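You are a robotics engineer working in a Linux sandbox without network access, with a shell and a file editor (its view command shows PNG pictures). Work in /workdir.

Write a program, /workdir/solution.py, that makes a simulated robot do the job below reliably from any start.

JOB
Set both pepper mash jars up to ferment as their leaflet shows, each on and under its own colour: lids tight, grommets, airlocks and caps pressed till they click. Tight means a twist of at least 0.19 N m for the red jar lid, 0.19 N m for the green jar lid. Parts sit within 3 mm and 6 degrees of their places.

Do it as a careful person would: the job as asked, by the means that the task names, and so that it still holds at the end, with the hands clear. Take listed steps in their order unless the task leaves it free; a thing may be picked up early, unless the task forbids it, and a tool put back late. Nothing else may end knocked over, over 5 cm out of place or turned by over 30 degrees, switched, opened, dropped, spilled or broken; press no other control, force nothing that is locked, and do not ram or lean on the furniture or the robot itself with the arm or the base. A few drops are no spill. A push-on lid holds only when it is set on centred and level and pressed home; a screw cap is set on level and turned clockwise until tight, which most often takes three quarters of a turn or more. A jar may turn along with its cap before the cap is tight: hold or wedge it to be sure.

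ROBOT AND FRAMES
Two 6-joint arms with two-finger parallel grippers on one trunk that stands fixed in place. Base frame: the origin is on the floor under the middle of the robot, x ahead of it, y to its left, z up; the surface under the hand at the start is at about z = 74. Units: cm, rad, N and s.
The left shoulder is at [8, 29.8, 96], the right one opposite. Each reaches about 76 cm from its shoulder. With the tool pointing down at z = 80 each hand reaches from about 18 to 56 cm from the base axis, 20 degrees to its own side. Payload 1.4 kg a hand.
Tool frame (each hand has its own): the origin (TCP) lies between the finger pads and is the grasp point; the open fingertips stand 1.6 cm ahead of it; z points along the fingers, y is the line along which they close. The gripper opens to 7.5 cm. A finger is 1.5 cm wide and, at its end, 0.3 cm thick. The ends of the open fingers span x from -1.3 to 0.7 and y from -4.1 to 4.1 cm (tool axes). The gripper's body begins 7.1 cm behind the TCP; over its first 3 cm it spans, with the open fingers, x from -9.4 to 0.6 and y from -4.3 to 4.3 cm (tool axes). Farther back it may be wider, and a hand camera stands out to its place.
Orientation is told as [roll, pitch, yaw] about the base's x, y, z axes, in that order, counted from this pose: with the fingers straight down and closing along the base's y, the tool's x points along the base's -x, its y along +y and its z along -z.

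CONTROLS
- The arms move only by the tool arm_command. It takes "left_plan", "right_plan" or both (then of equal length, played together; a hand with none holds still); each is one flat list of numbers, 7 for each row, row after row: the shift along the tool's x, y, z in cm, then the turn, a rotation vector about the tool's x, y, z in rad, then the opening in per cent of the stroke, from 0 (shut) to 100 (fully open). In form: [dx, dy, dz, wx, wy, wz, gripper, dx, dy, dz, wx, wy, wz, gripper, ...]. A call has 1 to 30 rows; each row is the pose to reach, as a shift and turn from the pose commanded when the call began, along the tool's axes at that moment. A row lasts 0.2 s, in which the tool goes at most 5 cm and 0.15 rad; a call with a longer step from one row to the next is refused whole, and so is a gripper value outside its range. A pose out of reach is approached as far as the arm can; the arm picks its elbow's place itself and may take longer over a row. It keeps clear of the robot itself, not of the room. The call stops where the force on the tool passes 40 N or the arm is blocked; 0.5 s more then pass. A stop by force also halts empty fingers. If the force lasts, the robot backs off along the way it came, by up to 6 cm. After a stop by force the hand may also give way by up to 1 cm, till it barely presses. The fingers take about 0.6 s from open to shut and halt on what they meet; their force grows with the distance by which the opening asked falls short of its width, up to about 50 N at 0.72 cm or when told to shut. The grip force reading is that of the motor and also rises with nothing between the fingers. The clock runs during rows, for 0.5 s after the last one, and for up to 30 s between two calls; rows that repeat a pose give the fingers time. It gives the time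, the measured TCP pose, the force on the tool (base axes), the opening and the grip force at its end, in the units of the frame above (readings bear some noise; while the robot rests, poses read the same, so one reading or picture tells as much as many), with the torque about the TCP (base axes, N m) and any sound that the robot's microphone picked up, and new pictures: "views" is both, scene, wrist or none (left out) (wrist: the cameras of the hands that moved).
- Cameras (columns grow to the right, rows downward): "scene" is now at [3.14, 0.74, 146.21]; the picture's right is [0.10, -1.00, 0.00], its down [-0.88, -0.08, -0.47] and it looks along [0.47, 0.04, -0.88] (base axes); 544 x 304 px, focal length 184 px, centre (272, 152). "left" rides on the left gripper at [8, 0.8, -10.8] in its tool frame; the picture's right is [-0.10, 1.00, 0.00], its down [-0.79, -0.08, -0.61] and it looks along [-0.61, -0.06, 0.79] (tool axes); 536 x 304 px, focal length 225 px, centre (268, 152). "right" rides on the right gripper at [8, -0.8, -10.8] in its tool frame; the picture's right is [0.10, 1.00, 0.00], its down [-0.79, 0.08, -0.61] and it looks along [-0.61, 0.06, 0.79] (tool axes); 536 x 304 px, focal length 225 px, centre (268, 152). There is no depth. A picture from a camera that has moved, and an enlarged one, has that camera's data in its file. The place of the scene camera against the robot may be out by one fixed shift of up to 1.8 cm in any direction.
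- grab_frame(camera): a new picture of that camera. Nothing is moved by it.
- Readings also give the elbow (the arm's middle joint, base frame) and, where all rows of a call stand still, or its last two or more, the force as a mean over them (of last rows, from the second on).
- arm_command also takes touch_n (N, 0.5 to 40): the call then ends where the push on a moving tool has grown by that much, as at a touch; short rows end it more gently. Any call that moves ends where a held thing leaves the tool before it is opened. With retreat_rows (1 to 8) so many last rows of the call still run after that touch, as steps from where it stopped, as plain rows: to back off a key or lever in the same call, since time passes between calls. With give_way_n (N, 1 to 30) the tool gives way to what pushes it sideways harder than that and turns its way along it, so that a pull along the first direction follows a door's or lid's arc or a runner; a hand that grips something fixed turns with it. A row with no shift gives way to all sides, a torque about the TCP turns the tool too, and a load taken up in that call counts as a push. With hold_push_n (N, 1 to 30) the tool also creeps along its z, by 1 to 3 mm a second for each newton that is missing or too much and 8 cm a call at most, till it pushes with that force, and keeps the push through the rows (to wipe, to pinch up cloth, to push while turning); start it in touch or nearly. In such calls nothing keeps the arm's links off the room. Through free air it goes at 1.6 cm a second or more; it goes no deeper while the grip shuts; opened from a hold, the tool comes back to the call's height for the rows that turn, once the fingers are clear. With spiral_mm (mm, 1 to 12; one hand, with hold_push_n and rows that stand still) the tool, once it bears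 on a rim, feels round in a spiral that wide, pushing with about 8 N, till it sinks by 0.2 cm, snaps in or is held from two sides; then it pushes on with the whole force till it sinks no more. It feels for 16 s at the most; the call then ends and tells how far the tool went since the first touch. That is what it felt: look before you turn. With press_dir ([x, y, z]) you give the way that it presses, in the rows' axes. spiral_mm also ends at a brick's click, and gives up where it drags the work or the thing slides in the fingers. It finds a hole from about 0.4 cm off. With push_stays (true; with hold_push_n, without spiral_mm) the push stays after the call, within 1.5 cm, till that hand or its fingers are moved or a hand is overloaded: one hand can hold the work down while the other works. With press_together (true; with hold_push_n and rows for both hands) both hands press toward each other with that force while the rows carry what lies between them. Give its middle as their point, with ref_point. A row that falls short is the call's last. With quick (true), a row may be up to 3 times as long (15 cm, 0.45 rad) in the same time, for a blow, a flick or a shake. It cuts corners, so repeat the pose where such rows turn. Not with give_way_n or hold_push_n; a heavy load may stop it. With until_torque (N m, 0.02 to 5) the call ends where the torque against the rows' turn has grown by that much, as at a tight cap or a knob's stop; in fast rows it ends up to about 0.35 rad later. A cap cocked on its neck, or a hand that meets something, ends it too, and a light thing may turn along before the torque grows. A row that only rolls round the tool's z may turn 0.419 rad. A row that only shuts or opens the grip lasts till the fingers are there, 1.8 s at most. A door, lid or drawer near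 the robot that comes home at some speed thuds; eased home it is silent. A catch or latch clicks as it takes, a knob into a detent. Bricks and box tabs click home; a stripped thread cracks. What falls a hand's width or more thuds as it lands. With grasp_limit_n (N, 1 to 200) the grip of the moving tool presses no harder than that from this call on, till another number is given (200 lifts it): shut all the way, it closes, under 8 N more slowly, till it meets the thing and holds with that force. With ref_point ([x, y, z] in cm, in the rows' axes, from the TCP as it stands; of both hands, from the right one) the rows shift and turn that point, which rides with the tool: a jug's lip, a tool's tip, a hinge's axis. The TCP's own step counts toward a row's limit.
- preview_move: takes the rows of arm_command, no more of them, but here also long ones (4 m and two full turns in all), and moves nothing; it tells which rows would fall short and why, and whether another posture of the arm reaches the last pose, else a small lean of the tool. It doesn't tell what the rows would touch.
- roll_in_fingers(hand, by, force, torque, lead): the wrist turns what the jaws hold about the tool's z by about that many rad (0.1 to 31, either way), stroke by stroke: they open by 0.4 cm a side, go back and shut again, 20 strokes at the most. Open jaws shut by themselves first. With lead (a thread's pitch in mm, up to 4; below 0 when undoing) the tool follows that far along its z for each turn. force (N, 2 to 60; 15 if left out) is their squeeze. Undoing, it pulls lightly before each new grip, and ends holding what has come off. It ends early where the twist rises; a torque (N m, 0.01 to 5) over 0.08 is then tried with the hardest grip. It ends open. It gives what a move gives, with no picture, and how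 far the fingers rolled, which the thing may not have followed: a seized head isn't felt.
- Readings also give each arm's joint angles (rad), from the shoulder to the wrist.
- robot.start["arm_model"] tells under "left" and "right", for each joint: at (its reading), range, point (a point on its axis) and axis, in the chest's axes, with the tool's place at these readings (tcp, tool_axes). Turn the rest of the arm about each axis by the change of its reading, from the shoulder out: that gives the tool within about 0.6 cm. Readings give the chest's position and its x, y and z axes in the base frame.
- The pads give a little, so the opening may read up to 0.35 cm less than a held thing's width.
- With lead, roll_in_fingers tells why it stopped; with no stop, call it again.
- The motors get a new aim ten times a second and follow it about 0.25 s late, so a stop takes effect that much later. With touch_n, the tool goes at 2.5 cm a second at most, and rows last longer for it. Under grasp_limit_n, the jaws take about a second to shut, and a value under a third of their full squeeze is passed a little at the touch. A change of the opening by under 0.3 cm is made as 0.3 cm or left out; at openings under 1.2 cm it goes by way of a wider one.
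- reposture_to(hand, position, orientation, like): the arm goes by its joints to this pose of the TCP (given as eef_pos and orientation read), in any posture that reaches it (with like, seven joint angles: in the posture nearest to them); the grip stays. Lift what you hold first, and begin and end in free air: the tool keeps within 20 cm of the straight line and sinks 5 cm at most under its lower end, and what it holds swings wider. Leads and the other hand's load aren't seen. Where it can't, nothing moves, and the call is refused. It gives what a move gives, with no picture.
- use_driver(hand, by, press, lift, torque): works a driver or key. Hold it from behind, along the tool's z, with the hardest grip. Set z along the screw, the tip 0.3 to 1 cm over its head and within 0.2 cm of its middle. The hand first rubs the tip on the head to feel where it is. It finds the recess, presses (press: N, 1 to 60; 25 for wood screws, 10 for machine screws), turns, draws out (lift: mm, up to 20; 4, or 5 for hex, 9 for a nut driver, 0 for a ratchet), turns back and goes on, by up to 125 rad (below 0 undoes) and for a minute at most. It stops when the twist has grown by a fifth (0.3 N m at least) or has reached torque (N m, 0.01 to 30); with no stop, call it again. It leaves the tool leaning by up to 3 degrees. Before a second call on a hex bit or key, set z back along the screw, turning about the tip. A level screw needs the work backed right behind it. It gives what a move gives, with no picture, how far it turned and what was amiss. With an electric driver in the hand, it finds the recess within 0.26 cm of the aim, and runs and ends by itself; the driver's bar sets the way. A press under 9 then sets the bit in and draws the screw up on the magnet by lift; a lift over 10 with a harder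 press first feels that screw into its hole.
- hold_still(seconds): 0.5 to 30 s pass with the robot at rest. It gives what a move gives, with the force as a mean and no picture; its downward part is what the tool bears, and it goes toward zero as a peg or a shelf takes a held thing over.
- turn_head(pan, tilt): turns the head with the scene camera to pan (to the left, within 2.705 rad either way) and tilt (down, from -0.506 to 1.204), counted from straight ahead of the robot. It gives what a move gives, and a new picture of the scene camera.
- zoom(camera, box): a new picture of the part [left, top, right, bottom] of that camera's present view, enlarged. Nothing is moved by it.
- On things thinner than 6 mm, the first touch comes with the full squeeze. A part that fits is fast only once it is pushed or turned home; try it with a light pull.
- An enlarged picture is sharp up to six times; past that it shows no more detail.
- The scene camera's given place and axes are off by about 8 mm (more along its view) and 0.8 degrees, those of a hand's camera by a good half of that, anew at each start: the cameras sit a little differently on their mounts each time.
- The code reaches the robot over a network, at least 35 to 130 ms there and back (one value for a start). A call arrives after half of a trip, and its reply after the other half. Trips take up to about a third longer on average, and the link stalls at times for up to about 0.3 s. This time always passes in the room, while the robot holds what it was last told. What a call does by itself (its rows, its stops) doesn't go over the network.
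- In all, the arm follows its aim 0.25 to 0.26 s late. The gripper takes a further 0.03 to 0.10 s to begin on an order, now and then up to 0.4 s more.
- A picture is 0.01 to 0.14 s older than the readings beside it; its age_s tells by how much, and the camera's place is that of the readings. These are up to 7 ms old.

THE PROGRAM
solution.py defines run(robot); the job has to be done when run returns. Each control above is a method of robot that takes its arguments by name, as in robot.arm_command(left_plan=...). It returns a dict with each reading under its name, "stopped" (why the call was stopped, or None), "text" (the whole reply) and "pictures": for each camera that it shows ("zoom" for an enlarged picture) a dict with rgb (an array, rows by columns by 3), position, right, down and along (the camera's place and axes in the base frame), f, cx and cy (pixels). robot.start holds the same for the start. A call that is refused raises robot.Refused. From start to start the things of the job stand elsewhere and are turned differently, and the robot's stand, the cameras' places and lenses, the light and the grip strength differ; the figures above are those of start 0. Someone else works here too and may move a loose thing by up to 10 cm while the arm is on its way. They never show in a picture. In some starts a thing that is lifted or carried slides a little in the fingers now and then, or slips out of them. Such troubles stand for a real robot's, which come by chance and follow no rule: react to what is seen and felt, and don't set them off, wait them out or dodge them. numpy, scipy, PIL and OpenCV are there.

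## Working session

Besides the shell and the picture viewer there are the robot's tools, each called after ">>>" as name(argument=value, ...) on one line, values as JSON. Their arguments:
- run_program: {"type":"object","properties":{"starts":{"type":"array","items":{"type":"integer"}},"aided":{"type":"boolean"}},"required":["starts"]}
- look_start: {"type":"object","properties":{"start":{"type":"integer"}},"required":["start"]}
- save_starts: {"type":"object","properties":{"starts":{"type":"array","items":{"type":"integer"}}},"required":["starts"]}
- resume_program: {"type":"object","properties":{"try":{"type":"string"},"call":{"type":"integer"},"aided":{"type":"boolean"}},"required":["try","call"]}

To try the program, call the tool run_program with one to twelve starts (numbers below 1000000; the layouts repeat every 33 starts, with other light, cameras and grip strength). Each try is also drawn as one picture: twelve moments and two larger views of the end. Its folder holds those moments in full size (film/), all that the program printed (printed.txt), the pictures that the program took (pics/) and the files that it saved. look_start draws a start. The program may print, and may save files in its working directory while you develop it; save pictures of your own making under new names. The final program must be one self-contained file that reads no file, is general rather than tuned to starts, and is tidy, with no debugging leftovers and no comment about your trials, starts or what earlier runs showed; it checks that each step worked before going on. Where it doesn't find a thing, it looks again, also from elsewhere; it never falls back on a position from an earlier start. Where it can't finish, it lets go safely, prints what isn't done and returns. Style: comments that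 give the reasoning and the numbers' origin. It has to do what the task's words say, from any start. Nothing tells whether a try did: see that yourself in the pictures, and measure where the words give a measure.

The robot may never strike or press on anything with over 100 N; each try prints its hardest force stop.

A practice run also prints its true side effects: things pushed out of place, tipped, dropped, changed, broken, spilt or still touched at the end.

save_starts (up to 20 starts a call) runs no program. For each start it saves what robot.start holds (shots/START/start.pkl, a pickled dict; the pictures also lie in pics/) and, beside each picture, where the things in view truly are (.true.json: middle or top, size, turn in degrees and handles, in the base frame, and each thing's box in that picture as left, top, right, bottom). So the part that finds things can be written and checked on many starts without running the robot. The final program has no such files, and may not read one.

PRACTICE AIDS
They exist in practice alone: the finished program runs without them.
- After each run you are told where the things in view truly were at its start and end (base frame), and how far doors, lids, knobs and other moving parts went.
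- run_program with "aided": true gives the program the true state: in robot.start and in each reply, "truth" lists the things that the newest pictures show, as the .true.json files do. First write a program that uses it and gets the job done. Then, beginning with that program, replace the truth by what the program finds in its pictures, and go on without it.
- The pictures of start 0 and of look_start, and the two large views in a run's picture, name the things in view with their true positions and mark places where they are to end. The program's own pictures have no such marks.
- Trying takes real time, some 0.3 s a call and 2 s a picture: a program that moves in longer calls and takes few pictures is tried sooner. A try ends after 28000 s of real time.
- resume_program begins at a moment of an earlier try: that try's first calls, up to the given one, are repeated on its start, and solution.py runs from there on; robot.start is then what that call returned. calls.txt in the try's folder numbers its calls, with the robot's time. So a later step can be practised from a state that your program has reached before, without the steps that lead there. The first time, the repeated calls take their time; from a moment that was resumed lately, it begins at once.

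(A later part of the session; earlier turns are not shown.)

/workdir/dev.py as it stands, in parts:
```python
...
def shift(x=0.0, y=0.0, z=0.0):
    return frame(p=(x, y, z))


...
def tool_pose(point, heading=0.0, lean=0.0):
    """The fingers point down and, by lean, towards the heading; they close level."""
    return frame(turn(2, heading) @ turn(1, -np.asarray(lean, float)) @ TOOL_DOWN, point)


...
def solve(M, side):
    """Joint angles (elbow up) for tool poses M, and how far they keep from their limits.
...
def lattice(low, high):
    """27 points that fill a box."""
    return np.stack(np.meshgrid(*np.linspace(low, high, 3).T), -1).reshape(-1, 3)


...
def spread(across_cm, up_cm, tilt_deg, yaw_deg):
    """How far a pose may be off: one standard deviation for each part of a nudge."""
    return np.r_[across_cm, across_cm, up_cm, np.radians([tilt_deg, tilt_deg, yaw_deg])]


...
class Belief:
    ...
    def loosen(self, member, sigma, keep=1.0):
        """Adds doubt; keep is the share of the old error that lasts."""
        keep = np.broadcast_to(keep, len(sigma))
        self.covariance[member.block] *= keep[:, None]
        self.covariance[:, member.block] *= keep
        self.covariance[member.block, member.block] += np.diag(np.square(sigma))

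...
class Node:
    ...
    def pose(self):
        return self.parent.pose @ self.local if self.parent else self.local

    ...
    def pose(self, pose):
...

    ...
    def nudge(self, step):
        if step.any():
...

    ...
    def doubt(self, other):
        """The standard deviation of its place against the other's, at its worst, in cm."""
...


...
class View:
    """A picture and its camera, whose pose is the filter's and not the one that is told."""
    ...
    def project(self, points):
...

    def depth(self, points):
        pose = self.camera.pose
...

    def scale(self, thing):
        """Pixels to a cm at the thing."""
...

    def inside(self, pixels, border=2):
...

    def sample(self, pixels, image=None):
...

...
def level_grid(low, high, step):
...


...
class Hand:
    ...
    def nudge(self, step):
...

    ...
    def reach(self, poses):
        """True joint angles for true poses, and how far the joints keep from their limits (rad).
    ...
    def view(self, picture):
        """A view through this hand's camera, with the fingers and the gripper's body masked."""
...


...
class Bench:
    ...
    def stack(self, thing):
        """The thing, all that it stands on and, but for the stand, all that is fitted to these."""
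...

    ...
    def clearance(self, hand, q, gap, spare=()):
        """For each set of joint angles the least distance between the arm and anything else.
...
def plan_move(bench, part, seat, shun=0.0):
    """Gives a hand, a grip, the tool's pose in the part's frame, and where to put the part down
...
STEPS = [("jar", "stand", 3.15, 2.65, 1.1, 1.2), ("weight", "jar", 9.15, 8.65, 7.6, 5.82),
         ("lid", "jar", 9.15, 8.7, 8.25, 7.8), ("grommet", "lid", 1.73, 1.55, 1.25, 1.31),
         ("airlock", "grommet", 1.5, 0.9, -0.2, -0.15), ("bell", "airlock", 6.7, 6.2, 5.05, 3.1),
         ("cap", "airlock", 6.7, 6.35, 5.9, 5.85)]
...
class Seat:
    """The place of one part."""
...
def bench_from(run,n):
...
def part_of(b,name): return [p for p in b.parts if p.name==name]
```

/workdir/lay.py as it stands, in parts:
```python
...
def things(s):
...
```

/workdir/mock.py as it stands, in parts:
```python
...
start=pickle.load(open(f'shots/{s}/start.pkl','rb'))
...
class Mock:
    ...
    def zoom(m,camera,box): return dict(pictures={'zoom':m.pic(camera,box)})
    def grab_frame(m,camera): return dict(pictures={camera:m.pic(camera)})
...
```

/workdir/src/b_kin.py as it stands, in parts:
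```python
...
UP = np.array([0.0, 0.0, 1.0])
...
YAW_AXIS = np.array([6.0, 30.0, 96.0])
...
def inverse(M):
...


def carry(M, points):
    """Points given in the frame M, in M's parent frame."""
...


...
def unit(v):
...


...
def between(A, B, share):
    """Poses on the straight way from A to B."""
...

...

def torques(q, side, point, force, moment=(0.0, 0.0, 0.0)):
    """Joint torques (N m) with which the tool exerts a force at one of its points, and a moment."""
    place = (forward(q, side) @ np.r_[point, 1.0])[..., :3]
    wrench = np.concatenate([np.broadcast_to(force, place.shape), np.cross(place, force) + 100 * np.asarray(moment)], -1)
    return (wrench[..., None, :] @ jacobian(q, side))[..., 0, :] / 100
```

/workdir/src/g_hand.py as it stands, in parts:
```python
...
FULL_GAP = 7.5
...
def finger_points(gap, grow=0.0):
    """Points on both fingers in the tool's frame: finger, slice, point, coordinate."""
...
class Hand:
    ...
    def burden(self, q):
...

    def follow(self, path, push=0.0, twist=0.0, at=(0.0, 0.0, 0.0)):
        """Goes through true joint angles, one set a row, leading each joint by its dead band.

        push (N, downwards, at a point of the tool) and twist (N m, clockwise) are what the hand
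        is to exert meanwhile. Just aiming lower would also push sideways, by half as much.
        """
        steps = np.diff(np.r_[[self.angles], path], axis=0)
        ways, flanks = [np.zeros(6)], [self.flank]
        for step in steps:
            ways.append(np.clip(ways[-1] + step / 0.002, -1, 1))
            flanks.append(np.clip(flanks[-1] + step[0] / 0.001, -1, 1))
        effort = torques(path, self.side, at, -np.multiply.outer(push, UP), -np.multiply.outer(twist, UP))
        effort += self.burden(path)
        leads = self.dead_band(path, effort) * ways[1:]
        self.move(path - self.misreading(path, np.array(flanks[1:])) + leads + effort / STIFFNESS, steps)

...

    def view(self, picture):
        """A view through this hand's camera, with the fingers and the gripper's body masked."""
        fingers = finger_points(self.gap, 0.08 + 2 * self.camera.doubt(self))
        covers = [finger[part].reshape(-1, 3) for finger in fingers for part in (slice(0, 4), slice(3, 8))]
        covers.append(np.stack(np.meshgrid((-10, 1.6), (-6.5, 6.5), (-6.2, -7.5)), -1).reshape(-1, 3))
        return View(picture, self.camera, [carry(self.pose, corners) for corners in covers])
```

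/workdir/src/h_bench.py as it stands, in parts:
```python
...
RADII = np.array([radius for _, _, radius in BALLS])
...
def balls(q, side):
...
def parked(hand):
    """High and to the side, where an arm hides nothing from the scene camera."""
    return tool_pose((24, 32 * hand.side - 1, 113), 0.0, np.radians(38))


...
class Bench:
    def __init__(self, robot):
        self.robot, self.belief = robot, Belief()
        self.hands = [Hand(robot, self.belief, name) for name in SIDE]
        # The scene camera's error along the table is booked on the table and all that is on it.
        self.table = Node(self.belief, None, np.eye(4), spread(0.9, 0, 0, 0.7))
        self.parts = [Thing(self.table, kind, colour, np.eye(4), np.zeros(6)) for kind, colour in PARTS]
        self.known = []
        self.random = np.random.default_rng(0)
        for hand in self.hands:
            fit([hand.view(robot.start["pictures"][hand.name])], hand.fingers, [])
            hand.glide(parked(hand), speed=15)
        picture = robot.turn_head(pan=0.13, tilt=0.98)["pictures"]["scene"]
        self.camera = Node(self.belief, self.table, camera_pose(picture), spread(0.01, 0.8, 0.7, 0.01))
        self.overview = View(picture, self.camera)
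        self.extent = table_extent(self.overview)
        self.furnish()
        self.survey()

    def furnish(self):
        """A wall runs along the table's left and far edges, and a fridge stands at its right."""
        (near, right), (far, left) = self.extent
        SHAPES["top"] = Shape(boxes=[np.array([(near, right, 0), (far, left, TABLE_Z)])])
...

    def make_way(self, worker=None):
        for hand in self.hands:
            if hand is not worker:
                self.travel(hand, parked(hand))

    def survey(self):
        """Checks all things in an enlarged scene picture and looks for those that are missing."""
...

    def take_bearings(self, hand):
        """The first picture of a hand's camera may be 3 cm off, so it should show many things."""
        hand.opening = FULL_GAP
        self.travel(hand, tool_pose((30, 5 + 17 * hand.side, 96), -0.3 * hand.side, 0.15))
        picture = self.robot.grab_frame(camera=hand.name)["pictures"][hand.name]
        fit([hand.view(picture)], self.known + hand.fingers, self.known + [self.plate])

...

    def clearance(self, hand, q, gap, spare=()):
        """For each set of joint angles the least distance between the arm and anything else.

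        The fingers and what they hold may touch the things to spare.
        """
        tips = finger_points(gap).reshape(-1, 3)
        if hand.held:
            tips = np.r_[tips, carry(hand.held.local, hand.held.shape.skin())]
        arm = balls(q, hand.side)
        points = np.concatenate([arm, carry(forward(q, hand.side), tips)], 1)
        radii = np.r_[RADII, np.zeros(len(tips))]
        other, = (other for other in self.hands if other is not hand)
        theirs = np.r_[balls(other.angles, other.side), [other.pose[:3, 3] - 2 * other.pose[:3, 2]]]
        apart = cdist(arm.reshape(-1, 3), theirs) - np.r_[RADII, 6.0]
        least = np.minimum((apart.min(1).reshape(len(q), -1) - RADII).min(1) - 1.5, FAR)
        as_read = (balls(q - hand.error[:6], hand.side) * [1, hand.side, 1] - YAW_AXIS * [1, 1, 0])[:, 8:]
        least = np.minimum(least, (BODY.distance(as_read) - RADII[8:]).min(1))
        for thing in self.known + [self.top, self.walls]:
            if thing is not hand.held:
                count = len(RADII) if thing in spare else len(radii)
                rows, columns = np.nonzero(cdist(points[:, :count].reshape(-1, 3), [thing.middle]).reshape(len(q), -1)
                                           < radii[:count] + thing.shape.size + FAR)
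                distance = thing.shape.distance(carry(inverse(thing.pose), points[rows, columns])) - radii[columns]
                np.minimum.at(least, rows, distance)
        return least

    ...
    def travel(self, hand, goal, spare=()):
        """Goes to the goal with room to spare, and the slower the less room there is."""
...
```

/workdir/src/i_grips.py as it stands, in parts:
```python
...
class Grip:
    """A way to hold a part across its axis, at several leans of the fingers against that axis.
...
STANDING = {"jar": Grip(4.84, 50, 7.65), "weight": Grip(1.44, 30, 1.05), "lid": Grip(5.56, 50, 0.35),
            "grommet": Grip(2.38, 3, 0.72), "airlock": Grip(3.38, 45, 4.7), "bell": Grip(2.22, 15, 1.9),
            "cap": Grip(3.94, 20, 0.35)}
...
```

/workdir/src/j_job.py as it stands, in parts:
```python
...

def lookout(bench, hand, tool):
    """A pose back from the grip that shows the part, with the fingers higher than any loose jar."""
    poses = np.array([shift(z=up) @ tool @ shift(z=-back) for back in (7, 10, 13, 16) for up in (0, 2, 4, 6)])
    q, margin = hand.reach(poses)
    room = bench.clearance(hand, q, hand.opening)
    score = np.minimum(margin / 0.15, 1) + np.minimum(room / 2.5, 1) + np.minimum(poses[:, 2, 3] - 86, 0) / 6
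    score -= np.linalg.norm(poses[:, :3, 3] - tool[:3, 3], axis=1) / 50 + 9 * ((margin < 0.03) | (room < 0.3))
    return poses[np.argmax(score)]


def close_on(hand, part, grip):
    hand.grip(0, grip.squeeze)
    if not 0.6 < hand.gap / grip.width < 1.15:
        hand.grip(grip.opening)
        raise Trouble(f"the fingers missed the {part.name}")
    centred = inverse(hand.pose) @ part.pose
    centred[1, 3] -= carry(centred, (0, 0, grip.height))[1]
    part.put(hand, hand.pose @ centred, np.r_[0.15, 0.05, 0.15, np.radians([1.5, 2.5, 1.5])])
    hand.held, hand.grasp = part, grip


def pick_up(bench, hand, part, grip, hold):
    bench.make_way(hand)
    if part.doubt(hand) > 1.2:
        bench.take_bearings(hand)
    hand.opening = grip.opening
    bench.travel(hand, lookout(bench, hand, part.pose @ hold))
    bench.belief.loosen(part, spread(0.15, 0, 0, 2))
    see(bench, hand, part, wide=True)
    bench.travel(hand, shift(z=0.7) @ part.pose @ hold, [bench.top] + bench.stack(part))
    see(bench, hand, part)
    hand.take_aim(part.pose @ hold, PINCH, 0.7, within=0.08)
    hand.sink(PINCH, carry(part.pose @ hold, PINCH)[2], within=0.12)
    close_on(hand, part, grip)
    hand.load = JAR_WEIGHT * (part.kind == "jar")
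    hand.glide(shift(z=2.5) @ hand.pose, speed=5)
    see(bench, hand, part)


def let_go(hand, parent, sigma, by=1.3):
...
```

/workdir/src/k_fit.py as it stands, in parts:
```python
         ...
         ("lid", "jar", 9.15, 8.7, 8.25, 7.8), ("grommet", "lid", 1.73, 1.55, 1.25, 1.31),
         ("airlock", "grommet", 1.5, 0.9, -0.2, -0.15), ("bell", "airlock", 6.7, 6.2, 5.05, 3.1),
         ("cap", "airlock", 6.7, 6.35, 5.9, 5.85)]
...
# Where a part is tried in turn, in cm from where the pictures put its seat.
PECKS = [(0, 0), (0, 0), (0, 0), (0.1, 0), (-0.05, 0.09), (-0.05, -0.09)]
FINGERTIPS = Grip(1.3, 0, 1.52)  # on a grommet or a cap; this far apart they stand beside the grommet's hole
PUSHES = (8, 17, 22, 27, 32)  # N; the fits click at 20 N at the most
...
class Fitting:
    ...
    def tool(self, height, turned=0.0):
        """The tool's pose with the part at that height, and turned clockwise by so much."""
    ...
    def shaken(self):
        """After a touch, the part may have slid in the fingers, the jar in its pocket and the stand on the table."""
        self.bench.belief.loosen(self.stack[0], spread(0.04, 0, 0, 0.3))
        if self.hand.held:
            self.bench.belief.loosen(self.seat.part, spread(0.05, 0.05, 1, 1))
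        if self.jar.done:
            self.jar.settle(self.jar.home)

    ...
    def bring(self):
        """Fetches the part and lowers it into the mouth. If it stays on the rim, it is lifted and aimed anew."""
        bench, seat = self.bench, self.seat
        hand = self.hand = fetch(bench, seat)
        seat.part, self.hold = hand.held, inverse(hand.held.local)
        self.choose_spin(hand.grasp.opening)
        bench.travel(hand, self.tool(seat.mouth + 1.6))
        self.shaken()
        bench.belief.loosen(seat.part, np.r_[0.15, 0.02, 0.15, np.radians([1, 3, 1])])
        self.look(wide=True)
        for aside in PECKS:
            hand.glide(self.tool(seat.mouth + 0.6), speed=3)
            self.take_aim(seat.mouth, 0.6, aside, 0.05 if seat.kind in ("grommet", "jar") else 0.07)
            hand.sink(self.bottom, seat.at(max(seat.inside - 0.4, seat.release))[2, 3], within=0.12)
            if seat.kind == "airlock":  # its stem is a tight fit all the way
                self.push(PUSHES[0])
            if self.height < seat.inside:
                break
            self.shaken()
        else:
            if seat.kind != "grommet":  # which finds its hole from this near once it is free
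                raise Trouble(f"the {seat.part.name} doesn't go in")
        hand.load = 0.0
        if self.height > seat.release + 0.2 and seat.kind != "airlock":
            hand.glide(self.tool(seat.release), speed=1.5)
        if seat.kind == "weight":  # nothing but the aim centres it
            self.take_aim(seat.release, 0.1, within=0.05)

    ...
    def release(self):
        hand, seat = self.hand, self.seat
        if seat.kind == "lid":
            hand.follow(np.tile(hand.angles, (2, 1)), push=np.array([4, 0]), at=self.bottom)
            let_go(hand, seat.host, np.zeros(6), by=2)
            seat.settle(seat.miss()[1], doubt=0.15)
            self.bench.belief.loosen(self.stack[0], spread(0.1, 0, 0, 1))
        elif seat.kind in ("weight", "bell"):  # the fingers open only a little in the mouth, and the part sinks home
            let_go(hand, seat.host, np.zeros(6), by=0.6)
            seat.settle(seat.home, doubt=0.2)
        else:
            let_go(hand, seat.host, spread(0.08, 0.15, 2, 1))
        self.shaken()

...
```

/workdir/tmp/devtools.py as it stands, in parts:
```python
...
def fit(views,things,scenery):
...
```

```bash
cd /workdir && cat src/f_survey.py; cat mock.py
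```

```text
# ---------------------------------------------------------------------------
# Finding the table and the things on it
# ---------------------------------------------------------------------------

# Tints as log(red / green) and log(blue / green) less those of the bare table, which takes out
# the light and the camera's cast, and how far a pixel may differ. Measured in scene pictures.
TINTS = {
    "leaflet": (0.13, -0.13, 0.07), "stand": (0.42, -0.5, 0.15), "rack": (0.38, -0.5, 0.13),
    "weight": (-0.01, -0.11, 0.05), "bell": (0.1, -0.08, 0.05), "stem": (0.12, -0.09, 0.05),
    "red jar": (0.56, -0.13, 0.24), "green jar": (-0.05, -0.42, 0.2),
    "red airlock": (0.9, -0.21, 0.35), "green airlock": (-0.38, -0.52, 0.27),
    "red": (1.25, -0.22, 0.25), "green": (-0.64, -0.72, 0.18),
}
# Where a thing shows a tint that isn't simply that of its core: the main tint comes first.
# The labels tell the stand's ends apart, and the white stem those of an airlock.
PATCHES = {
    "jar": [(None, block(0, 0, 2.0, 2.0, 1.0, 5.2))],
    "airlock": [(None, block(0, 0, 0.8, 0.8, 2.8, 6.2)), ("stem", block(0, 0, 0.1, 0.1, 0.3, 1.1))],
    "stand": [(None, block(0, POCKET_Y, 10.5, 3.0, 1.0, 1.0)), ("red", block(-POCKET_X, -4.8, 3.2, 0.1, 1.0, 1.0)),
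              ("green", block(POCKET_X, -4.8, 3.2, 0.1, 1.0, 1.0))],
}
FOUND = 0.3  # the least score of a search that knew nothing of the thing's place


def stitch(tiles):
    """One picture from enlarged parts of one view."""
    cx, cy = max(tile["cx"] for tile in tiles), max(tile["cy"] for tile in tiles)
    corners = np.rint([(cy - tile["cy"], cx - tile["cx"]) for tile in tiles]).astype(int)
    height, width = tiles[0]["rgb"].shape[:2]
    rgb = np.zeros((*(corners.max(0) + (height, width)), 3), np.uint8)
    for (top, left), tile in zip(corners, tiles):
        rgb[top:top + height, left:left + width] = tile["rgb"]
    return dict(tiles[0], rgb=rgb, cx=cx, cy=cy)


def level_grid(low, high, step):
    return np.stack(np.meshgrid(np.arange(low[0], high[0], step), np.arange(low[1], high[1], step),
                                [TABLE_Z], indexing="ij"), -1)[:, :, 0]


def tints(view, low, high):
    """Each pixel's tint against the table, which fills most of the rectangle."""
    logs = np.log(view.smooth + 4)
    tint = logs[..., [0, 2]] - logs[..., [1, 1]]
    pixels = view.project(level_grid(low, high, 0.5))
    shown = view.inside(pixels) & (view.sample(pixels, view.covered) == 0)
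    return tint - np.median(view.sample(pixels, tint)[shown], 0) if shown.any() else tint


def table_extent(view):
    """The low and the high corner of the table top: the patch of one tint ahead of the robot."""
    grid = level_grid((10, -60), (115, 75), 0.25)
    pixels = view.project(grid)
    tint = view.sample(pixels, tints(view, (35, -15), (62, 35)))
    alike = (tint[..., 1] - tint[..., 0] > -0.11) & view.inside(pixels) & (np.abs(tint) < 0.2).all(-1)
    alike = cv2.morphologyEx(alike.astype(np.uint8), cv2.MORPH_OPEN, np.ones((5, 5)))
    _, labels, sizes, _ = cv2.connectedComponentsWithStats(alike)
    top = labels == 1 + np.argmax(sizes[1:, cv2.CC_STAT_AREA])
    rows, columns = (np.flatnonzero(top.sum(axis) > 12) for axis in (1, 0))
    return grid[rows[0], columns[0], :2], grid[rows[-1], columns[-1], :2]


def silhouette(view, thing, grow=0):
    mask = np.zeros((view.height, view.width), np.uint8)
    if view.depth(thing.middle) > thing.shape.size:
        pixels = np.clip(view.project(carry(thing.pose, thing.shape.skin())), -20000, 20000)
        cv2.fillConvexPoly(mask, cv2.convexHull(pixels.astype(np.int32)), 1)
    return cv2.dilate(mask, np.ones((2 * grow + 1, 2 * grow + 1))) > 0


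def resting_poses(kind):
    """The ways in which a thing stands or lies at the start, its middle over the origin."""
    shape = SHAPES[kind]
    yaws = {"stand": np.arange(0, 360, 3), "leaflet": np.arange(-30, 31, 1.5), "rack": np.arange(0, 90, 10),
            "jar": np.arange(0, 90, 7.5), "airlock": np.arange(0, 360, 10)}.get(kind, [0])
    tilt = {"leaflet": np.radians(30), "airlock": np.pi / 2}.get(kind, 0.0)
    poses = frame(turn(2, np.radians(yaws)) @ turn(1, tilt))
    poses[:, :3, 3] = -poses[:, :3, :3] @ shape.middle
    poses[:, 2, 3] = TABLE_Z - (shape.skin() @ poses[0, 2, :3]).min()
    return poses


def seeds(patches, grid, thing):
    """Places for the thing's middle, from a map of how well the table's colours suit it."""
    if thing.kind == "leaflet":
        # It has the tint of the walls, so it is told by the two corners of its foot.
        white = cv2.morphologyEx((patches > 0.3).astype(np.uint8), cv2.MORPH_CLOSE, np.ones((5, 5)))
        white = cv2.morphologyEx(white[12:-12, 12:-12], cv2.MORPH_OPEN, np.ones((3, 21)))
        _, labels, sizes, _ = cv2.connectedComponentsWithStats(white)
        if len(sizes) > 1:
            points = grid[12:-12, 12:-12][labels == 1 + np.argmax(sizes[1:, cv2.CC_STAT_AREA]), :2]
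            a, b = (points[np.argmin(points @ (1, s * 0.5))] for s in (1, -1))
            yield (a + b) / 2 + 7.9 * unit(b - a)[::-1] * (1, -1)
        return
    radius = 0.45 * thing.shape.size / 0.25
    blurred = cv2.GaussianBlur(patches, (0, 0), radius)
    # Strips of wall along the table's edges run on, while the patch of a thing ends.
    peaks = blurred - np.maximum(*(cv2.morphologyEx(blurred, cv2.MORPH_OPEN, np.ones(size)) for size in ((1, 121), (121, 1))))
    for _ in range(2 if thing.kind == "stand" else 10):
        row, column = np.unravel_index(np.argmax(peaks), peaks.shape)
        if peaks[row, column] > 0.05:
            cv2.circle(peaks, (int(column), int(row)), int(2 * radius), 0, -1)
            yield grid[row, column, :2]


def locate(view, tint, extent, thing, known, poses):
    """Looks all over the table for the thing. Gives the score and the pose of the best find."""
    core = thing.pivot + 0.5 * (np.array([thing.shape.low, thing.shape.high]) - thing.pivot)
    patches = []
    for name, box in PATCHES.get(thing.kind, [(None, core)]):
        *wanted, tolerance = TINTS.get(name or thing.name) or TINTS[thing.colour]
        likeness = np.exp(-0.5 * ((tint - np.float32(wanted)) ** 2).sum(-1) / tolerance ** 2) * (view.covered == 0)
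        patches.append((likeness, lattice(*box), 0.5 if name else 0.0))
    free = patches[0][0].copy()
    for other in known:
        free[silhouette(view, other, 2)] *= 0.5 if other.kind == "jar" and thing.kind != "airlock" else 0.0
    height = carry(poses[0], thing.pivot)[2]
    grid = level_grid(extent[0] - 1, extent[1] + 1, 0.25)
    if thing.kind != "leaflet":
        grid[..., 2] = height
    pixels = view.project(grid)
    best, start = (0.0, None), thing.local
    for seed in seeds(view.sample(pixels, free) * view.inside(pixels) * (view.depth(grid) > 3), grid, thing):
        for reach in (min(0.9 * thing.shape.size, 7.0), 1.5):  # once more, as the perspective has changed
            thing.pose = shift(*seed) @ poses[0]
            score, pose, slide = search(view, thing, known, reach, shift(*seed) @ poses, patches)
            seed = view.on_plane(view.project(carry(pose, thing.pivot)) + slide, height)[:2]
            thing.pose = shift(*seed - carry(pose, thing.pivot)[:2]) @ pose
            if score < 0.5 * max(best[0], FOUND):
                break
        points = carry(thing.pose, lattice(*core))
        if score > best[0] and all(other.shape.distance(carry(inverse(other.pose), points)).min() > 0 for other in known):
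            best = (score, thing.pose)
    thing.local = start
    return best
"""Smoke test without the simulator: ./py mock.py START [file]. Ideal arm, logged scene tiles, wrist fits faked."""
import sys,os,runpy,pickle,numpy as np,shutil,time
from scipy.spatial.transform import Rotation
s=int(sys.argv[1]);src=os.path.abspath(sys.argv[2] if sys.argv[2:] else 'solution.py')
name,mos,T=[x for x in pickle.load(open('tmp/scenes.pkl','rb')) if x[0].endswith('start%d'%s)][0]
start=pickle.load(open(f'shots/{s}/start.pkl','rb'))
shutil.rmtree('/tmp/mock',ignore_errors=True);os.makedirs('/tmp/mock');os.chdir('/tmp/mock')
G={'__name__':'sol'};exec(compile(open(src).read(),'solution.py','exec'),G);globals().update({k:v for k,v in G.items() if k[0]!='_' and k not in('s','T','start','name','mos','src')})
import cv2
class Mock:
    class Refused(Exception): pass
    def __init__(m):
        m.start=start;m.t=0;m.cmd={};m.q={};m.gap={};m.mount={};m.pics=0
        for h in SIDE:
            M=frame(Rotation.from_euler('xyz',start[h+'_orientation']).as_matrix()@TOOL_DOWN,start[h+'_eef_pos']);m.cmd[h]=M;m.q[h]=solve(M,SIDE[h])[0];m.gap[h]=7.5;m.mount[h]=inverse(M)@camera_pose(start['pictures'][h])
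    def reply(m,**k):
        r=dict(clock=m.t,stopped=None,text='',pictures={},**k)
        for h in SIDE:
            M=forward(m.q[h],SIDE[h]);r.update({h+'_eef_pos':M[:3,3],h+'_orientation':Rotation.from_matrix(M[:3,:3]@TOOL_DOWN).as_euler('xyz'),h+'_finger_gap':m.gap[h],h+'_joint angles':np.insert(m.q[h],2,0).round(3).tolist(),h+'_contact_force':[0,0,0],h+'_mean force':[0,0,0],h+'_moment':[0,0,.1 if m.t%60<50 else .6],h+'_grasp_force':0})
        return r
    def arm_command(m,**k):
        n=0
        for h in SIDE:
            if h+'_plan' not in k: continue
            rows=np.reshape(k[h+'_plan'],(-1,7));n=len(rows);assert n<=30;prev=m.cmd[h];base=prev
            for r in rows:
                M=base@frame(rotmat(r[3:6]),r[:3]);d=inverse(prev)@M;assert np.linalg.norm(d[:3,3])<=5 and np.linalg.norm(rotvec(d[:3,:3]))<=.15 and 0<=r[6]<=100,(d,r)
                q,mg=solve(M,SIDE[h]);assert mg>0,'unreachable';hd=[x for x in BENCH[0].hands if x.name==h][0];q=q-EFF[0]/STIFFNESS;db=hd.dead_band(q,EFF[0]);m.q[h]=np.clip(m.q[h],q-db,q+db);prev=M
            m.cmd[h]=prev;g=rows[-1,6]*.075
            if g==0 and m.gap[h]>0:
                b=BENCH[0];hand=[x for x in b.hands if x.name==h][0];p=min([p for p in b.known if p.kind in STANDING],key=lambda p:abs(p.shape.distance(carry(inverse(p.pose),hand.pose[:3,3]))))
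                g=min(m.gap[h],(STANDING[p.kind].width if m.gap[h]>STANDING[p.kind].width-.2 else .9)-.1) if p.shape.distance(carry(inverse(p.pose),carry(hand.pose,PINCH)))<0.3 else 0
            m.gap[h]=g
        m.t+=.2*n+.6
        return m.reply(heard='snap')
    def reposture_to(m,**k): return m.reply()
    def hold_still(m,seconds): m.t+=seconds;return m.reply()
    def pic(m,cam,box=None):
        m.pics+=1;m.t+=.1
        if cam=='scene':
            f=mos['f']/4;W,H=544,304;p=dict(mos)
        else:
            C=forward(m.q[cam],SIDE[cam])@m.mount[cam];f=start['pictures'][cam]['f'];W,H=536,304;p=dict(position=C[:3,3],right=C[:3,0],down=C[:3,1],along=C[:3,2])
        l,t,r,b=box or (0,0,W,H);assert 0<=l<r<=W and 0<=t<b<=H,box;k=W/(r-l);p.update(f=f*k,cx=(W/2-l)*k,cy=(H/2-t)*k);p['rgb']=np.full((H,W,3),90,np.uint8)
        if cam=='scene':
            z=p['f']/mos['f'];p['rgb']=cv2.warpAffine(cv2.GaussianBlur(mos['rgb'],(0,0),max(.3/z-.3,.01)),np.array([[z,0,p['cx']-z*mos['cx']+z/2-.5],[0,z,p['cy']-z*mos['cy']+z/2-.5]]),(W,H),borderValue=(90,85,80))
        return p
    def zoom(m,camera,box): return dict(pictures={'zoom':m.pic(camera,box)})
    def grab_frame(m,camera): return dict(pictures={camera:m.pic(camera)})
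    def turn_head(m,pan,tilt): r=m.reply();r['pictures']={'scene':m.pic('scene')};return r
EFF=[0];_fo=Hand.follow
def fo(h,path,push=0.,twist=0.,at=(0,0,0)):
    EFF[0]=h.burden(path[-1]);return _fo(h,path,0.,0.,at)
Hand.follow=fo
BENCH=[];init=Bench.__init__
def binit(b,*a): BENCH.append(b);init(b,*a)
Bench.__init__=binit
key='_fit' if '_fit' in G else 'fit';real=G[key]
def fake(views,things,scenery,*a,**k):
    if views[0].width>600 and BENCH[0].robot.start is start and M.t<25: return real(views,things,scenery,*a,**k)
    views[0].camera.belief.covariance*=.3;return {t:.8 for t in things}
G[key]=fake;M=Mock();t0=time.time()
try: G['run'](M)
finally: print('sim %.0f s, %d pictures, real %.0f s'%(M.t,M.pics,time.time()-t0))
```

```bash
cd /workdir && cat > tmp/t1.py <<'E'
from dev import *
b=bench_from('023_start5',102);p,=part_of(b,'green airlock');g,=part_of(b,'green grommet')
seat=Seat('green',g,*[s for s in STEPS if s[0]=='airlock'][0][:1],*[s for s in STEPS if s[0]=='airlock'][0][2:])
h,grip,hold,spot=plan_move(b,p,seat);tool=p.pose@hold;print(h.name,plan_move.last,'\n',tool,spot)
h.opening=grip.opening
poses = np.array([shift(z=up) @ tool @ shift(z=-back) for back in (0,7, 10, 13, 16) for up in (0, 2, 4, 6)])
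q,m=h.reach(poses);print(np.c_[poses[:,:3,3],m,b.clearance(h,q,h.opening),q])
print(b.extent)
for h in b.hands:
  for y in (0,.3,.5,.7):
    P=tool_pose((24, 32 * h.side - 1, 113), -y*h.side, np.radians(38));print(h.name,y,*solve(P,h.side),(P@h.camera.local)[:3,3])
E
./py tmp/t1.py
```

```text
right (np.float64(0.6057334340581213), np.float64(75.0), np.float64(0.734508592450427), np.float64(0.9998434055343993)) 
 [[ -0.36  -0.93  -0.1   48.91]
 [ -0.9    0.37  -0.24 -18.46]
 [  0.26   0.    -0.97  75.99]
 [  0.     0.     0.     1.  ]] None
[[ 48.91 -18.46  75.99   0.24   0.42   0.4    1.24   0.82   1.27   1.76  -0.77]
 [ 48.91 -18.46  77.99   0.22   0.96   0.4    1.21   0.8    1.32   1.76  -0.77]
 [ 48.91 -18.46  79.99   0.2    1.74   0.4    1.19   0.77   1.37   1.76  -0.77]
 [ 48.91 -18.46  81.99   0.16   2.76   0.4    1.17   0.73   1.43   1.76  -0.77]
 [ 49.58 -16.76  82.75  -0.05   1.94   0.43   1.34   0.35   1.64   1.75  -0.75]
 [ 49.58 -16.76  84.75  -0.22   3.76   0.43   1.36   0.24   1.74   1.75  -0.75]
 [ 49.58 -16.76  86.75  -0.26   4.     0.43   1.32   0.24   1.77   1.75  -0.75]
 [ 49.58 -16.76  88.75  -0.3    4.     0.43   1.29   0.24   1.81   1.75  -0.75]
 [ 49.87 -16.03  85.64  -0.28   4.     0.44   1.34   0.24   1.75   1.75  -0.74]
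 [ 49.87 -16.03  87.64  -0.32   4.     0.44   1.31   0.24   1.79   1.75  -0.74]
 [ 49.87 -16.03  89.64  -0.37   4.     0.44   1.27   0.24   1.82   1.75  -0.74]
 [ 49.87 -16.03  91.64  -0.42   4.     0.44   1.24   0.24   1.86   1.75  -0.74]
 [ 50.16 -15.3   88.54  -0.39   4.     0.45   1.3    0.24   1.8    1.75  -0.73]
 [ 50.16 -15.3   90.54  -0.43   4.     0.45   1.26   0.24   1.84   1.75  -0.73]
 [ 50.16 -15.3   92.54  -0.49   4.     0.45   1.23   0.24   1.87   1.75  -0.73]
 [ 50.16 -15.3   94.54  -0.55   4.     0.45   1.19   0.24   1.91   1.75  -0.73]
 [ 50.45 -14.57  91.44  -0.5    4.     0.46   1.25   0.24   1.85   1.75  -0.72]
 [ 50.45 -14.57  93.44  -0.56   4.     0.46   1.21   0.24   1.89   1.75  -0.72]
 [ 50.45 -14.57  95.44  -0.62   4.     0.46   1.18   0.24   1.92   1.75  -0.72]
 [ 50.45 -14.57  97.44  -0.69   4.     0.46   1.15   0.24   1.95   1.75  -0.72]]
[[ 26.25 -31.25]
 [ 89.    42.  ]]
left 0 [-0.09 -0.57  1.67  1.38  1.52 -0.07] 0.15403846893847173 [ 10.99  31.9  116.83]
left 0.3 [-0.25 -0.53  1.65  1.44  1.24 -0.45] 0.09103769799915873 [ 11.84  35.7  116.83]
left 0.5 [-0.34 -0.48  1.61  1.53  1.1  -0.72] 0.002261030879069592 [ 13.02  38.03 116.83]
left 0.7 [-0.4  -0.41  1.55  1.65  0.99 -0.99] -0.11532560552985238 [ 14.63  40.07 116.83]
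right 0 [-0.26 -0.56  1.67  1.39  1.41 -0.21] 0.14644782530406486 [ 10.84 -33.97 116.87]
right 0.3 [-0.41 -0.5   1.62  1.48  1.16 -0.59] 0.0523246515091893 [ 11.72 -37.81 116.87]
right 0.5 [-0.48 -0.44  1.58  1.59  1.03 -0.86] -0.0529535608696754 [ 12.92 -40.16 116.87]
right 0.7 [-0.52 -0.36  1.52  1.72  0.95 -1.14] -0.18123703004295244 [ 14.56 -42.22 116.87]
```

```bash
cd /workdir && cat > tmp/t1.py <<'E'
from dev import *
b=bench_from('023_start5',102)
S=np.stack(np.meshgrid(np.arange(40,69,4),np.arange(-8,21,4),(74,83,92)),-1).reshape(-1,3);T=level_grid((27,-28),(80,45),3).reshape(-1,3)
for x in (24,20):
 for z in (113,109,106):
  for lean in (28,34,40):
   for y in (.25,.45):
    o=[]
    for h in b.hands:
      P=tool_pose((x, 32 * h.side - 1, z), -y*h.side, np.radians(lean));q,m=solve(P,h.side);h.read_angles=q;h.error[:]=0;h.nudge(np.zeros(12));h.gap=7.5
      v=h.view(h.picture);f=lambda X:np.mean(v.inside(v.project(X),10)&(v.sample(v.project(X)[None],v.covered)[0]==0))
      o+=[m,f(S),f(T),b.clearance(h,q[None],7.5)[0]]
    if min(o[0],o[4])>.12: print(x,z,lean,y,np.array(o))
E
./py tmp/t1.py
```

```text
24 109 34 0.25 [0.19 0.92 0.79 4.   0.17 0.88 0.84 4.  ]
24 109 40 0.25 [0.26 0.93 0.68 3.97 0.23 0.95 0.76 3.97]
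24 109 40 0.45 [0.18 0.96 0.72 2.98 0.13 0.91 0.86 4.  ]
24 106 28 0.25 [0.22 0.81 0.83 3.85 0.2  0.68 0.85 3.85]
24 106 28 0.45 [0.18 0.89 0.83 3.94 0.15 0.62 0.81 4.  ]
24 106 34 0.25 [0.29 0.88 0.82 2.43 0.27 0.82 0.85 2.43]
24 106 34 0.45 [0.23 0.93 0.82 2.53 0.19 0.76 0.88 3.09]
24 106 40 0.25 [0.36 0.93 0.74 0.97 0.32 0.93 0.8  0.97]
24 106 40 0.45 [0.28 0.96 0.77 1.08 0.23 0.87 0.9  1.83]
20 106 34 0.25 [0.17 0.86 0.87 2.43 0.13 0.77 0.9  2.43]
20 106 40 0.25 [0.21 0.93 0.81 0.97 0.15 0.89 0.87 0.97]
```

```bash
cd /workdir && sed -i 's/for x in (24,20)/for x in (24,)/; s/(113,109,106)/(113,111,109)/; s/(28,34,40)/(36,39,42)/; s/(.25,.45)/(.1,.2,.3)/; s/h.gap=7.5/h.gap=1.5/' tmp/t1.py && ./py tmp/t1.py
```

```text
24 113 39 0.1 [0.16 0.9  0.59 4.   0.14 0.94 0.62 4.  ]
24 113 42 0.1 [0.2  0.85 0.53 4.   0.18 0.89 0.56 4.  ]
24 113 42 0.2 [0.18 0.88 0.56 4.   0.14 0.94 0.64 4.  ]
24 111 36 0.1 [0.18 0.94 0.68 4.   0.16 0.98 0.69 4.  ]
24 111 36 0.2 [0.16 0.95 0.71 4.   0.14 1.   0.76 4.  ]
24 111 39 0.1 [0.22 0.92 0.62 4.   0.21 0.96 0.64 4.  ]
24 111 39 0.2 [0.2  0.94 0.66 4.   0.17 0.98 0.72 4.  ]
24 111 39 0.3 [0.17 0.95 0.69 4.   0.13 0.99 0.79 4.  ]
24 111 42 0.1 [0.27 0.89 0.57 4.   0.25 0.92 0.59 4.  ]
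24 111 42 0.2 [0.24 0.91 0.6  4.   0.21 0.96 0.67 4.  ]
24 111 42 0.3 [0.21 0.93 0.62 4.   0.16 0.98 0.73 4.  ]
24 109 36 0.1 [0.25 0.96 0.71 4.   0.23 0.99 0.71 4.  ]
24 109 36 0.2 [0.23 0.95 0.74 4.   0.2  1.   0.78 4.  ]
24 109 36 0.3 [0.2  0.94 0.77 4.   0.17 0.98 0.86 4.  ]
24 109 39 0.1 [0.29 0.93 0.66 4.   0.27 0.97 0.66 4.  ]
24 109 39 0.2 [0.27 0.94 0.69 4.   0.24 0.99 0.74 4.  ]
24 109 39 0.3 [0.24 0.94 0.72 4.   0.2  0.99 0.81 4.  ]
24 109 42 0.1 [0.33 0.91 0.6  3.47 0.31 0.94 0.62 3.47]
24 109 42 0.2 [0.3  0.93 0.64 3.47 0.27 0.98 0.7  3.47]
24 109 42 0.3 [0.27 0.94 0.66 3.47 0.22 0.98 0.76 3.49]
```

```bash
cd /workdir && cp -r src old/src_ctx6 && python3 - <<'E'
import re
def sub(f,a,b):
    s=open('src/'+f).read();assert s.count(a)==1,(f,a,s.count(a));open('src/'+f,'w').write(s.replace(a,b))
# --- views with covers of both arms
s=open('src/g_hand.py').read();i=s.index('    def view(self, picture):')
s=s[:i]+'''    def finger_hulls(self):
        """For each finger the corners of two convex pieces that enclose it."""
        fingers = carry(self.pose, finger_points(self.gap, 0.08 + 2 * self.camera.doubt(self)))
        return [[finger[part].reshape(-1, 3) for part in (slice(0, 4), slice(3, 8))] for finger in fingers]
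'''
open('src/g_hand.py','w').write(s)
sub('g_hand.py','''    def follow(self, path, push=0.0, twist=0.0, at=(0.0, 0.0, 0.0)):''','''    def follow(self, path, push=0.0, at=(0.0, 0.0, 0.0)):''')
sub('g_hand.py','''        push (N, downwards, at a point of the tool) and twist (N m, clockwise) are what the hand
        is to exert meanwhile. Just aiming lower would also push sideways, by half as much.''','''        Meanwhile a point of the tool is to push down with so many newtons.
        Just aiming lower would also push sideways, by half as much.''')
sub('g_hand.py','''        effort = torques(path, self.side, at, -np.multiply.outer(push, UP), -np.multiply.outer(twist, UP))
        effort += self.burden(path)''','''        effort = torques(path, self.side, at, -np.multiply.outer(push, UP)) + self.burden(path)''')
sub('b_kin.py','''def torques(q, side, point, force, moment=(0.0, 0.0, 0.0)):
    """Joint torques (N m) with which the tool exerts a force at one of its points, and a moment."""''','''def torques(q, side, point, force):
    """Joint torques (N m) with which the tool exerts a force at one of its points."""''')
sub('b_kin.py','''np.cross(place, force) + 100 * np.asarray(moment)], -1)''','''np.cross(place, force)], -1)''')
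sub('h_bench.py','''    """High and to the side, where an arm hides nothing from the scene camera."""
    return tool_pose((24, 32 * hand.side - 1, 113), 0.0, np.radians(38))''','''    """High and to the side, where an arm hides nothing from the scene camera and its own camera sees the stand."""
    return tool_pose((24, 32 * hand.side - 1, 111), -0.2 * hand.side, np.radians(36))''')
sub('h_bench.py','''            fit([hand.view(robot.start["pictures"][hand.name])], hand.fingers, [])
''','''            fit([self.view(hand, hand.picture)], hand.fingers, [])
''')
sub('h_bench.py','''        self.furnish()
        self.survey()

''','''        self.furnish()
        self.survey()
        for hand in self.hands:
            self.take_bearings(hand)

''')
sub('h_bench.py','''    def make_way(self, worker=None):
        for hand in self.hands:
            if hand is not worker:
                self.travel(hand, parked(hand))
''','''    def other(self, hand):
        return self.hands[hand is self.hands[0]]

    def make_way(self, worker=None):
        for hand in self.hands:
            if hand is not worker:
                self.travel(hand, parked(hand))
                if hand.opening > 2 and not hand.held:
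                    hand.grip(1.5)  # open fingers would hide the stand from its camera
''')
s=open('src/h_bench.py').read();i=s.index('    def take_bearings(');j=s.index('    def clearance(')
s=s[:i]+'''    def view(self, hand, picture):
        """A view through a hand's camera, with that gripper and the other arm masked."""
        other, bare = self.other(hand), View(picture, hand.camera)
        covers = sum(hand.finger_hulls(), [carry(hand.pose, lattice((-10, -6.5, -7.5), (1.6, 6.5, -6.2)))])
        near_finger = other.finger_hulls()[int(carry(inverse(other.pose), bare.eye)[1] > 0)]
        arm = balls(other.angles, other.side)[:, None] + RADII[:, None, None] * unit(lattice(-np.ones(3), np.ones(3)))
        return View(picture, hand.camera, covers + [hull for hull in near_finger + list(arm) if bare.depth(hull).min() > 3])

    def take_bearings(self, hand):
        """The first picture of a hand's camera may be 3 cm off, so it should show many things."""
        self.make_way(hand)
        hand.opening = FULL_GAP
        self.travel(hand, tool_pose((30, 5 + 17 * hand.side, 96), -0.3 * hand.side, 0.15))
        picture = self.robot.grab_frame(camera=hand.name)["pictures"][hand.name]
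        fit([self.view(hand, picture)], self.known + hand.fingers, self.known + [self.plate])

    def look_through(self, hand, focus, wide=False):
        """Fits an enlarged picture round the things, and with wide the whole picture too."""
        sketch = View(hand.picture, hand.camera)
        pixels = sketch.project(np.concatenate([carry(thing.pose, thing.shape.skin()) for thing in focus]))
        size = np.array([sketch.width, sketch.height])
        border = sketch.scale(focus[0]) * (0.8 + 2 * focus[0].doubt(hand))
        box = np.rint(size * np.clip(((np.ptp(pixels, axis=0) + 2 * border) / size).max(), 1 / 6, 0.7))
        corner = np.clip((pixels.min(0) + pixels.max(0) - box) // 2, 0, size - box)
        pictures = [self.robot.zoom(camera=hand.name, box=np.r_[corner, corner + box].astype(int).tolist())["pictures"]["zoom"]]
        if wide:
            pictures.append(self.robot.grab_frame(camera=hand.name)["pictures"][hand.name])
        fingers = hand.fingers if hand.gap > 7.4 else []
        return fit([self.view(hand, picture) for picture in pictures], self.known + fingers, self.known + [self.plate])

    def look(self, hand, *focus, wide=False):
        """One camera tells depth only to 3 mm or so, so that of the parked hand looks on from the side.

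        Gives for each thing the best share of its edges that a picture has met.
        """
        met, onlooker = self.look_through(hand, focus, wide), self.other(hand)
        sketch = View(onlooker.picture, onlooker.camera)
        if sketch.inside(sketch.project(focus[0].middle)):
            for thing, share in self.look_through(onlooker, focus).items():
                met[thing] = max(share, met.get(thing, 0))
        return met

'''+s[j:]
open('src/h_bench.py','w').write(s)
sub('h_bench.py','''        other, = (other for other in self.hands if other is not hand)
''','''        other = self.other(hand)
''')
# --- lookout
s=open('src/j_job.py').read();i=s.index('def lookout(');j=s.index('def close_on(')
s=s[:i]+'''def lookout(bench, hand, part, tool):
    """A pose back from the grip that shows the whole part, with the fingers higher than any loose jar.

    It is as like the grip as may be, since the errors of the joints change with the posture.
    """
    outward = (part.middle - YAW_AXIS * [1, hand.side, 1])[:2]
    plain = tool_pose(tool[:3, 3], np.arctan2(*outward[::-1]), np.radians([20, 50]))
    turned = np.concatenate([[tool]] + [between(tool, pose, [0.3, 0.6, 1.0]) for pose in plain])
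    poses = np.concatenate([shift(z=up) @ turned @ shift(z=-back) for back in (7, 10, 13, 16) for up in (0, 2, 4, 6)])
    q, margin = hand.reach(poses)
    room = bench.clearance(hand, q, hand.opening)
    view = View(hand.picture, hand.camera)
    skin = carry(hand.pose @ inverse(poses) @ part.pose, part.shape.skin())  # as it would stand before the camera
    score = np.minimum(margin / 0.15, 1) + np.minimum(room / 2.5, 1) + np.minimum(poses[:, 2, 3] - 86, 0) / 6
    score += 3 * view.inside(view.project(skin), 15).mean(1) - 9 * ((margin < 0.03) | (room < 0.3))
    score -= np.linalg.norm(poses[:, :3, 3] - tool[:3, 3], axis=1) / 50 + np.linalg.norm(poses[:, :3, :3] - tool[:3, :3], axis=(1, 2))
    return poses[np.argmax(score)]


'''+s[j:]
open('src/j_job.py','w').write(s)
sub('j_job.py','''    if part.doubt(hand) > 1.2:
        bench.take_bearings(hand)
''','')
sub('j_job.py','lookout(bench, hand, part.pose @ hold)','lookout(bench, hand, part, part.pose @ hold)')
# --- bell, pecks
sub('i_grips.py','Grip(2.22, 15, 1.9)','Grip(2.22, 15, 2.05)')
sub('k_fit.py','("bell", "airlock", 6.7, 6.2, 5.05, 3.1)','("bell", "airlock", 6.7, 6.2, 5.5, 3.1)')
sub('k_fit.py','''PECKS = [(0, 0), (0, 0), (0, 0), (0.1, 0), (-0.05, 0.09), (-0.05, -0.09)]''','''PECKS = [(0, 0)] * 2 + [(r * np.cos(2.4 * i), r * np.sin(2.4 * i)) for i, r in enumerate(np.linspace(0.1, 0.3, 11))]''')
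sub('k_fit.py','''self.bench.belief.loosen(self.seat.part, spread(0.05, 0.05, 1, 1))''','''self.bench.belief.loosen(self.seat.part, SLIDE / 2)''')
sub('k_fit.py','''bench.belief.loosen(seat.part, np.r_[0.15, 0.02, 0.15, np.radians([1, 3, 1])])''','''bench.belief.loosen(seat.part, SLIDE)''')
sub('k_fit.py','''FINGERTIPS = ''','''SLIDE = np.r_[0.15, 0.04, 0.15, np.radians([1.5, 5, 1.5])]  # of a part in the fingers, along the tool's axes
FINGERTIPS = ''')
sub('k_fit.py','''        elif seat.kind in ("weight", "bell"):  # the fingers open only a little in the mouth, and the part sinks home
            let_go(hand, seat.host, np.zeros(6), by=0.6)''','''        elif seat.kind in ("weight", "bell"):  # the fingers open only a little at the mouth, and the part sinks home
            let_go(hand, seat.host, np.zeros(6), by=0.6)''')
E
sed -i 's/def fo(h,path,push=0.,twist=0.,at=(0,0,0)):/def fo(h,path,push=0.,at=(0,0,0)):/; s/_fo(h,path,0.,0.,at)/_fo(h,path,0.,at)/' mock.py
sed -i 's/    SPY\[0\]=None//' tmp/devtools.py
sh mk.sh; sh ex.sh tmp/e9.py; timeout 550 ./py mock.py 5 2>&1 | tail; grep -v heard /tmp/mock/log.txt | cut -c1-150 | grep "TROUBLE\|CRASH\|END\|rror" | tail -30
```

```text
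red lid: the red lid doesn't sit right
red airlock: the red airlock doesn't sit right
red airlock: the red airlock doesn't sit right
red airlock: the red airlock doesn't sit right
red airlock: the red airlock doesn't sit right
red airlock: the red airlock doesn't sit right
Not done: the airlock of the red jar
Not done: the bell of the red jar
Not done: the cap of the red jar
sim 853 s, 322 pictures, real 46 s
TROUBLE the red lid doesn't sit right #89 call 273 ['check']
TROUBLE the red lid doesn't sit right #99 call 338 ['check']
TROUBLE the red lid doesn't sit right #109 call 403 ['check']
TROUBLE the red airlock doesn't sit right #187 call 699 ['check']
TROUBLE the red airlock doesn't sit right #193 call 724 ['check']
TROUBLE the red airlock doesn't sit right #199 call 748 ['check']
TROUBLE the red airlock doesn't sit right #205 call 772 ['check']
TROUBLE the red airlock doesn't sit right #211 call 796 ['check']
END t853
```

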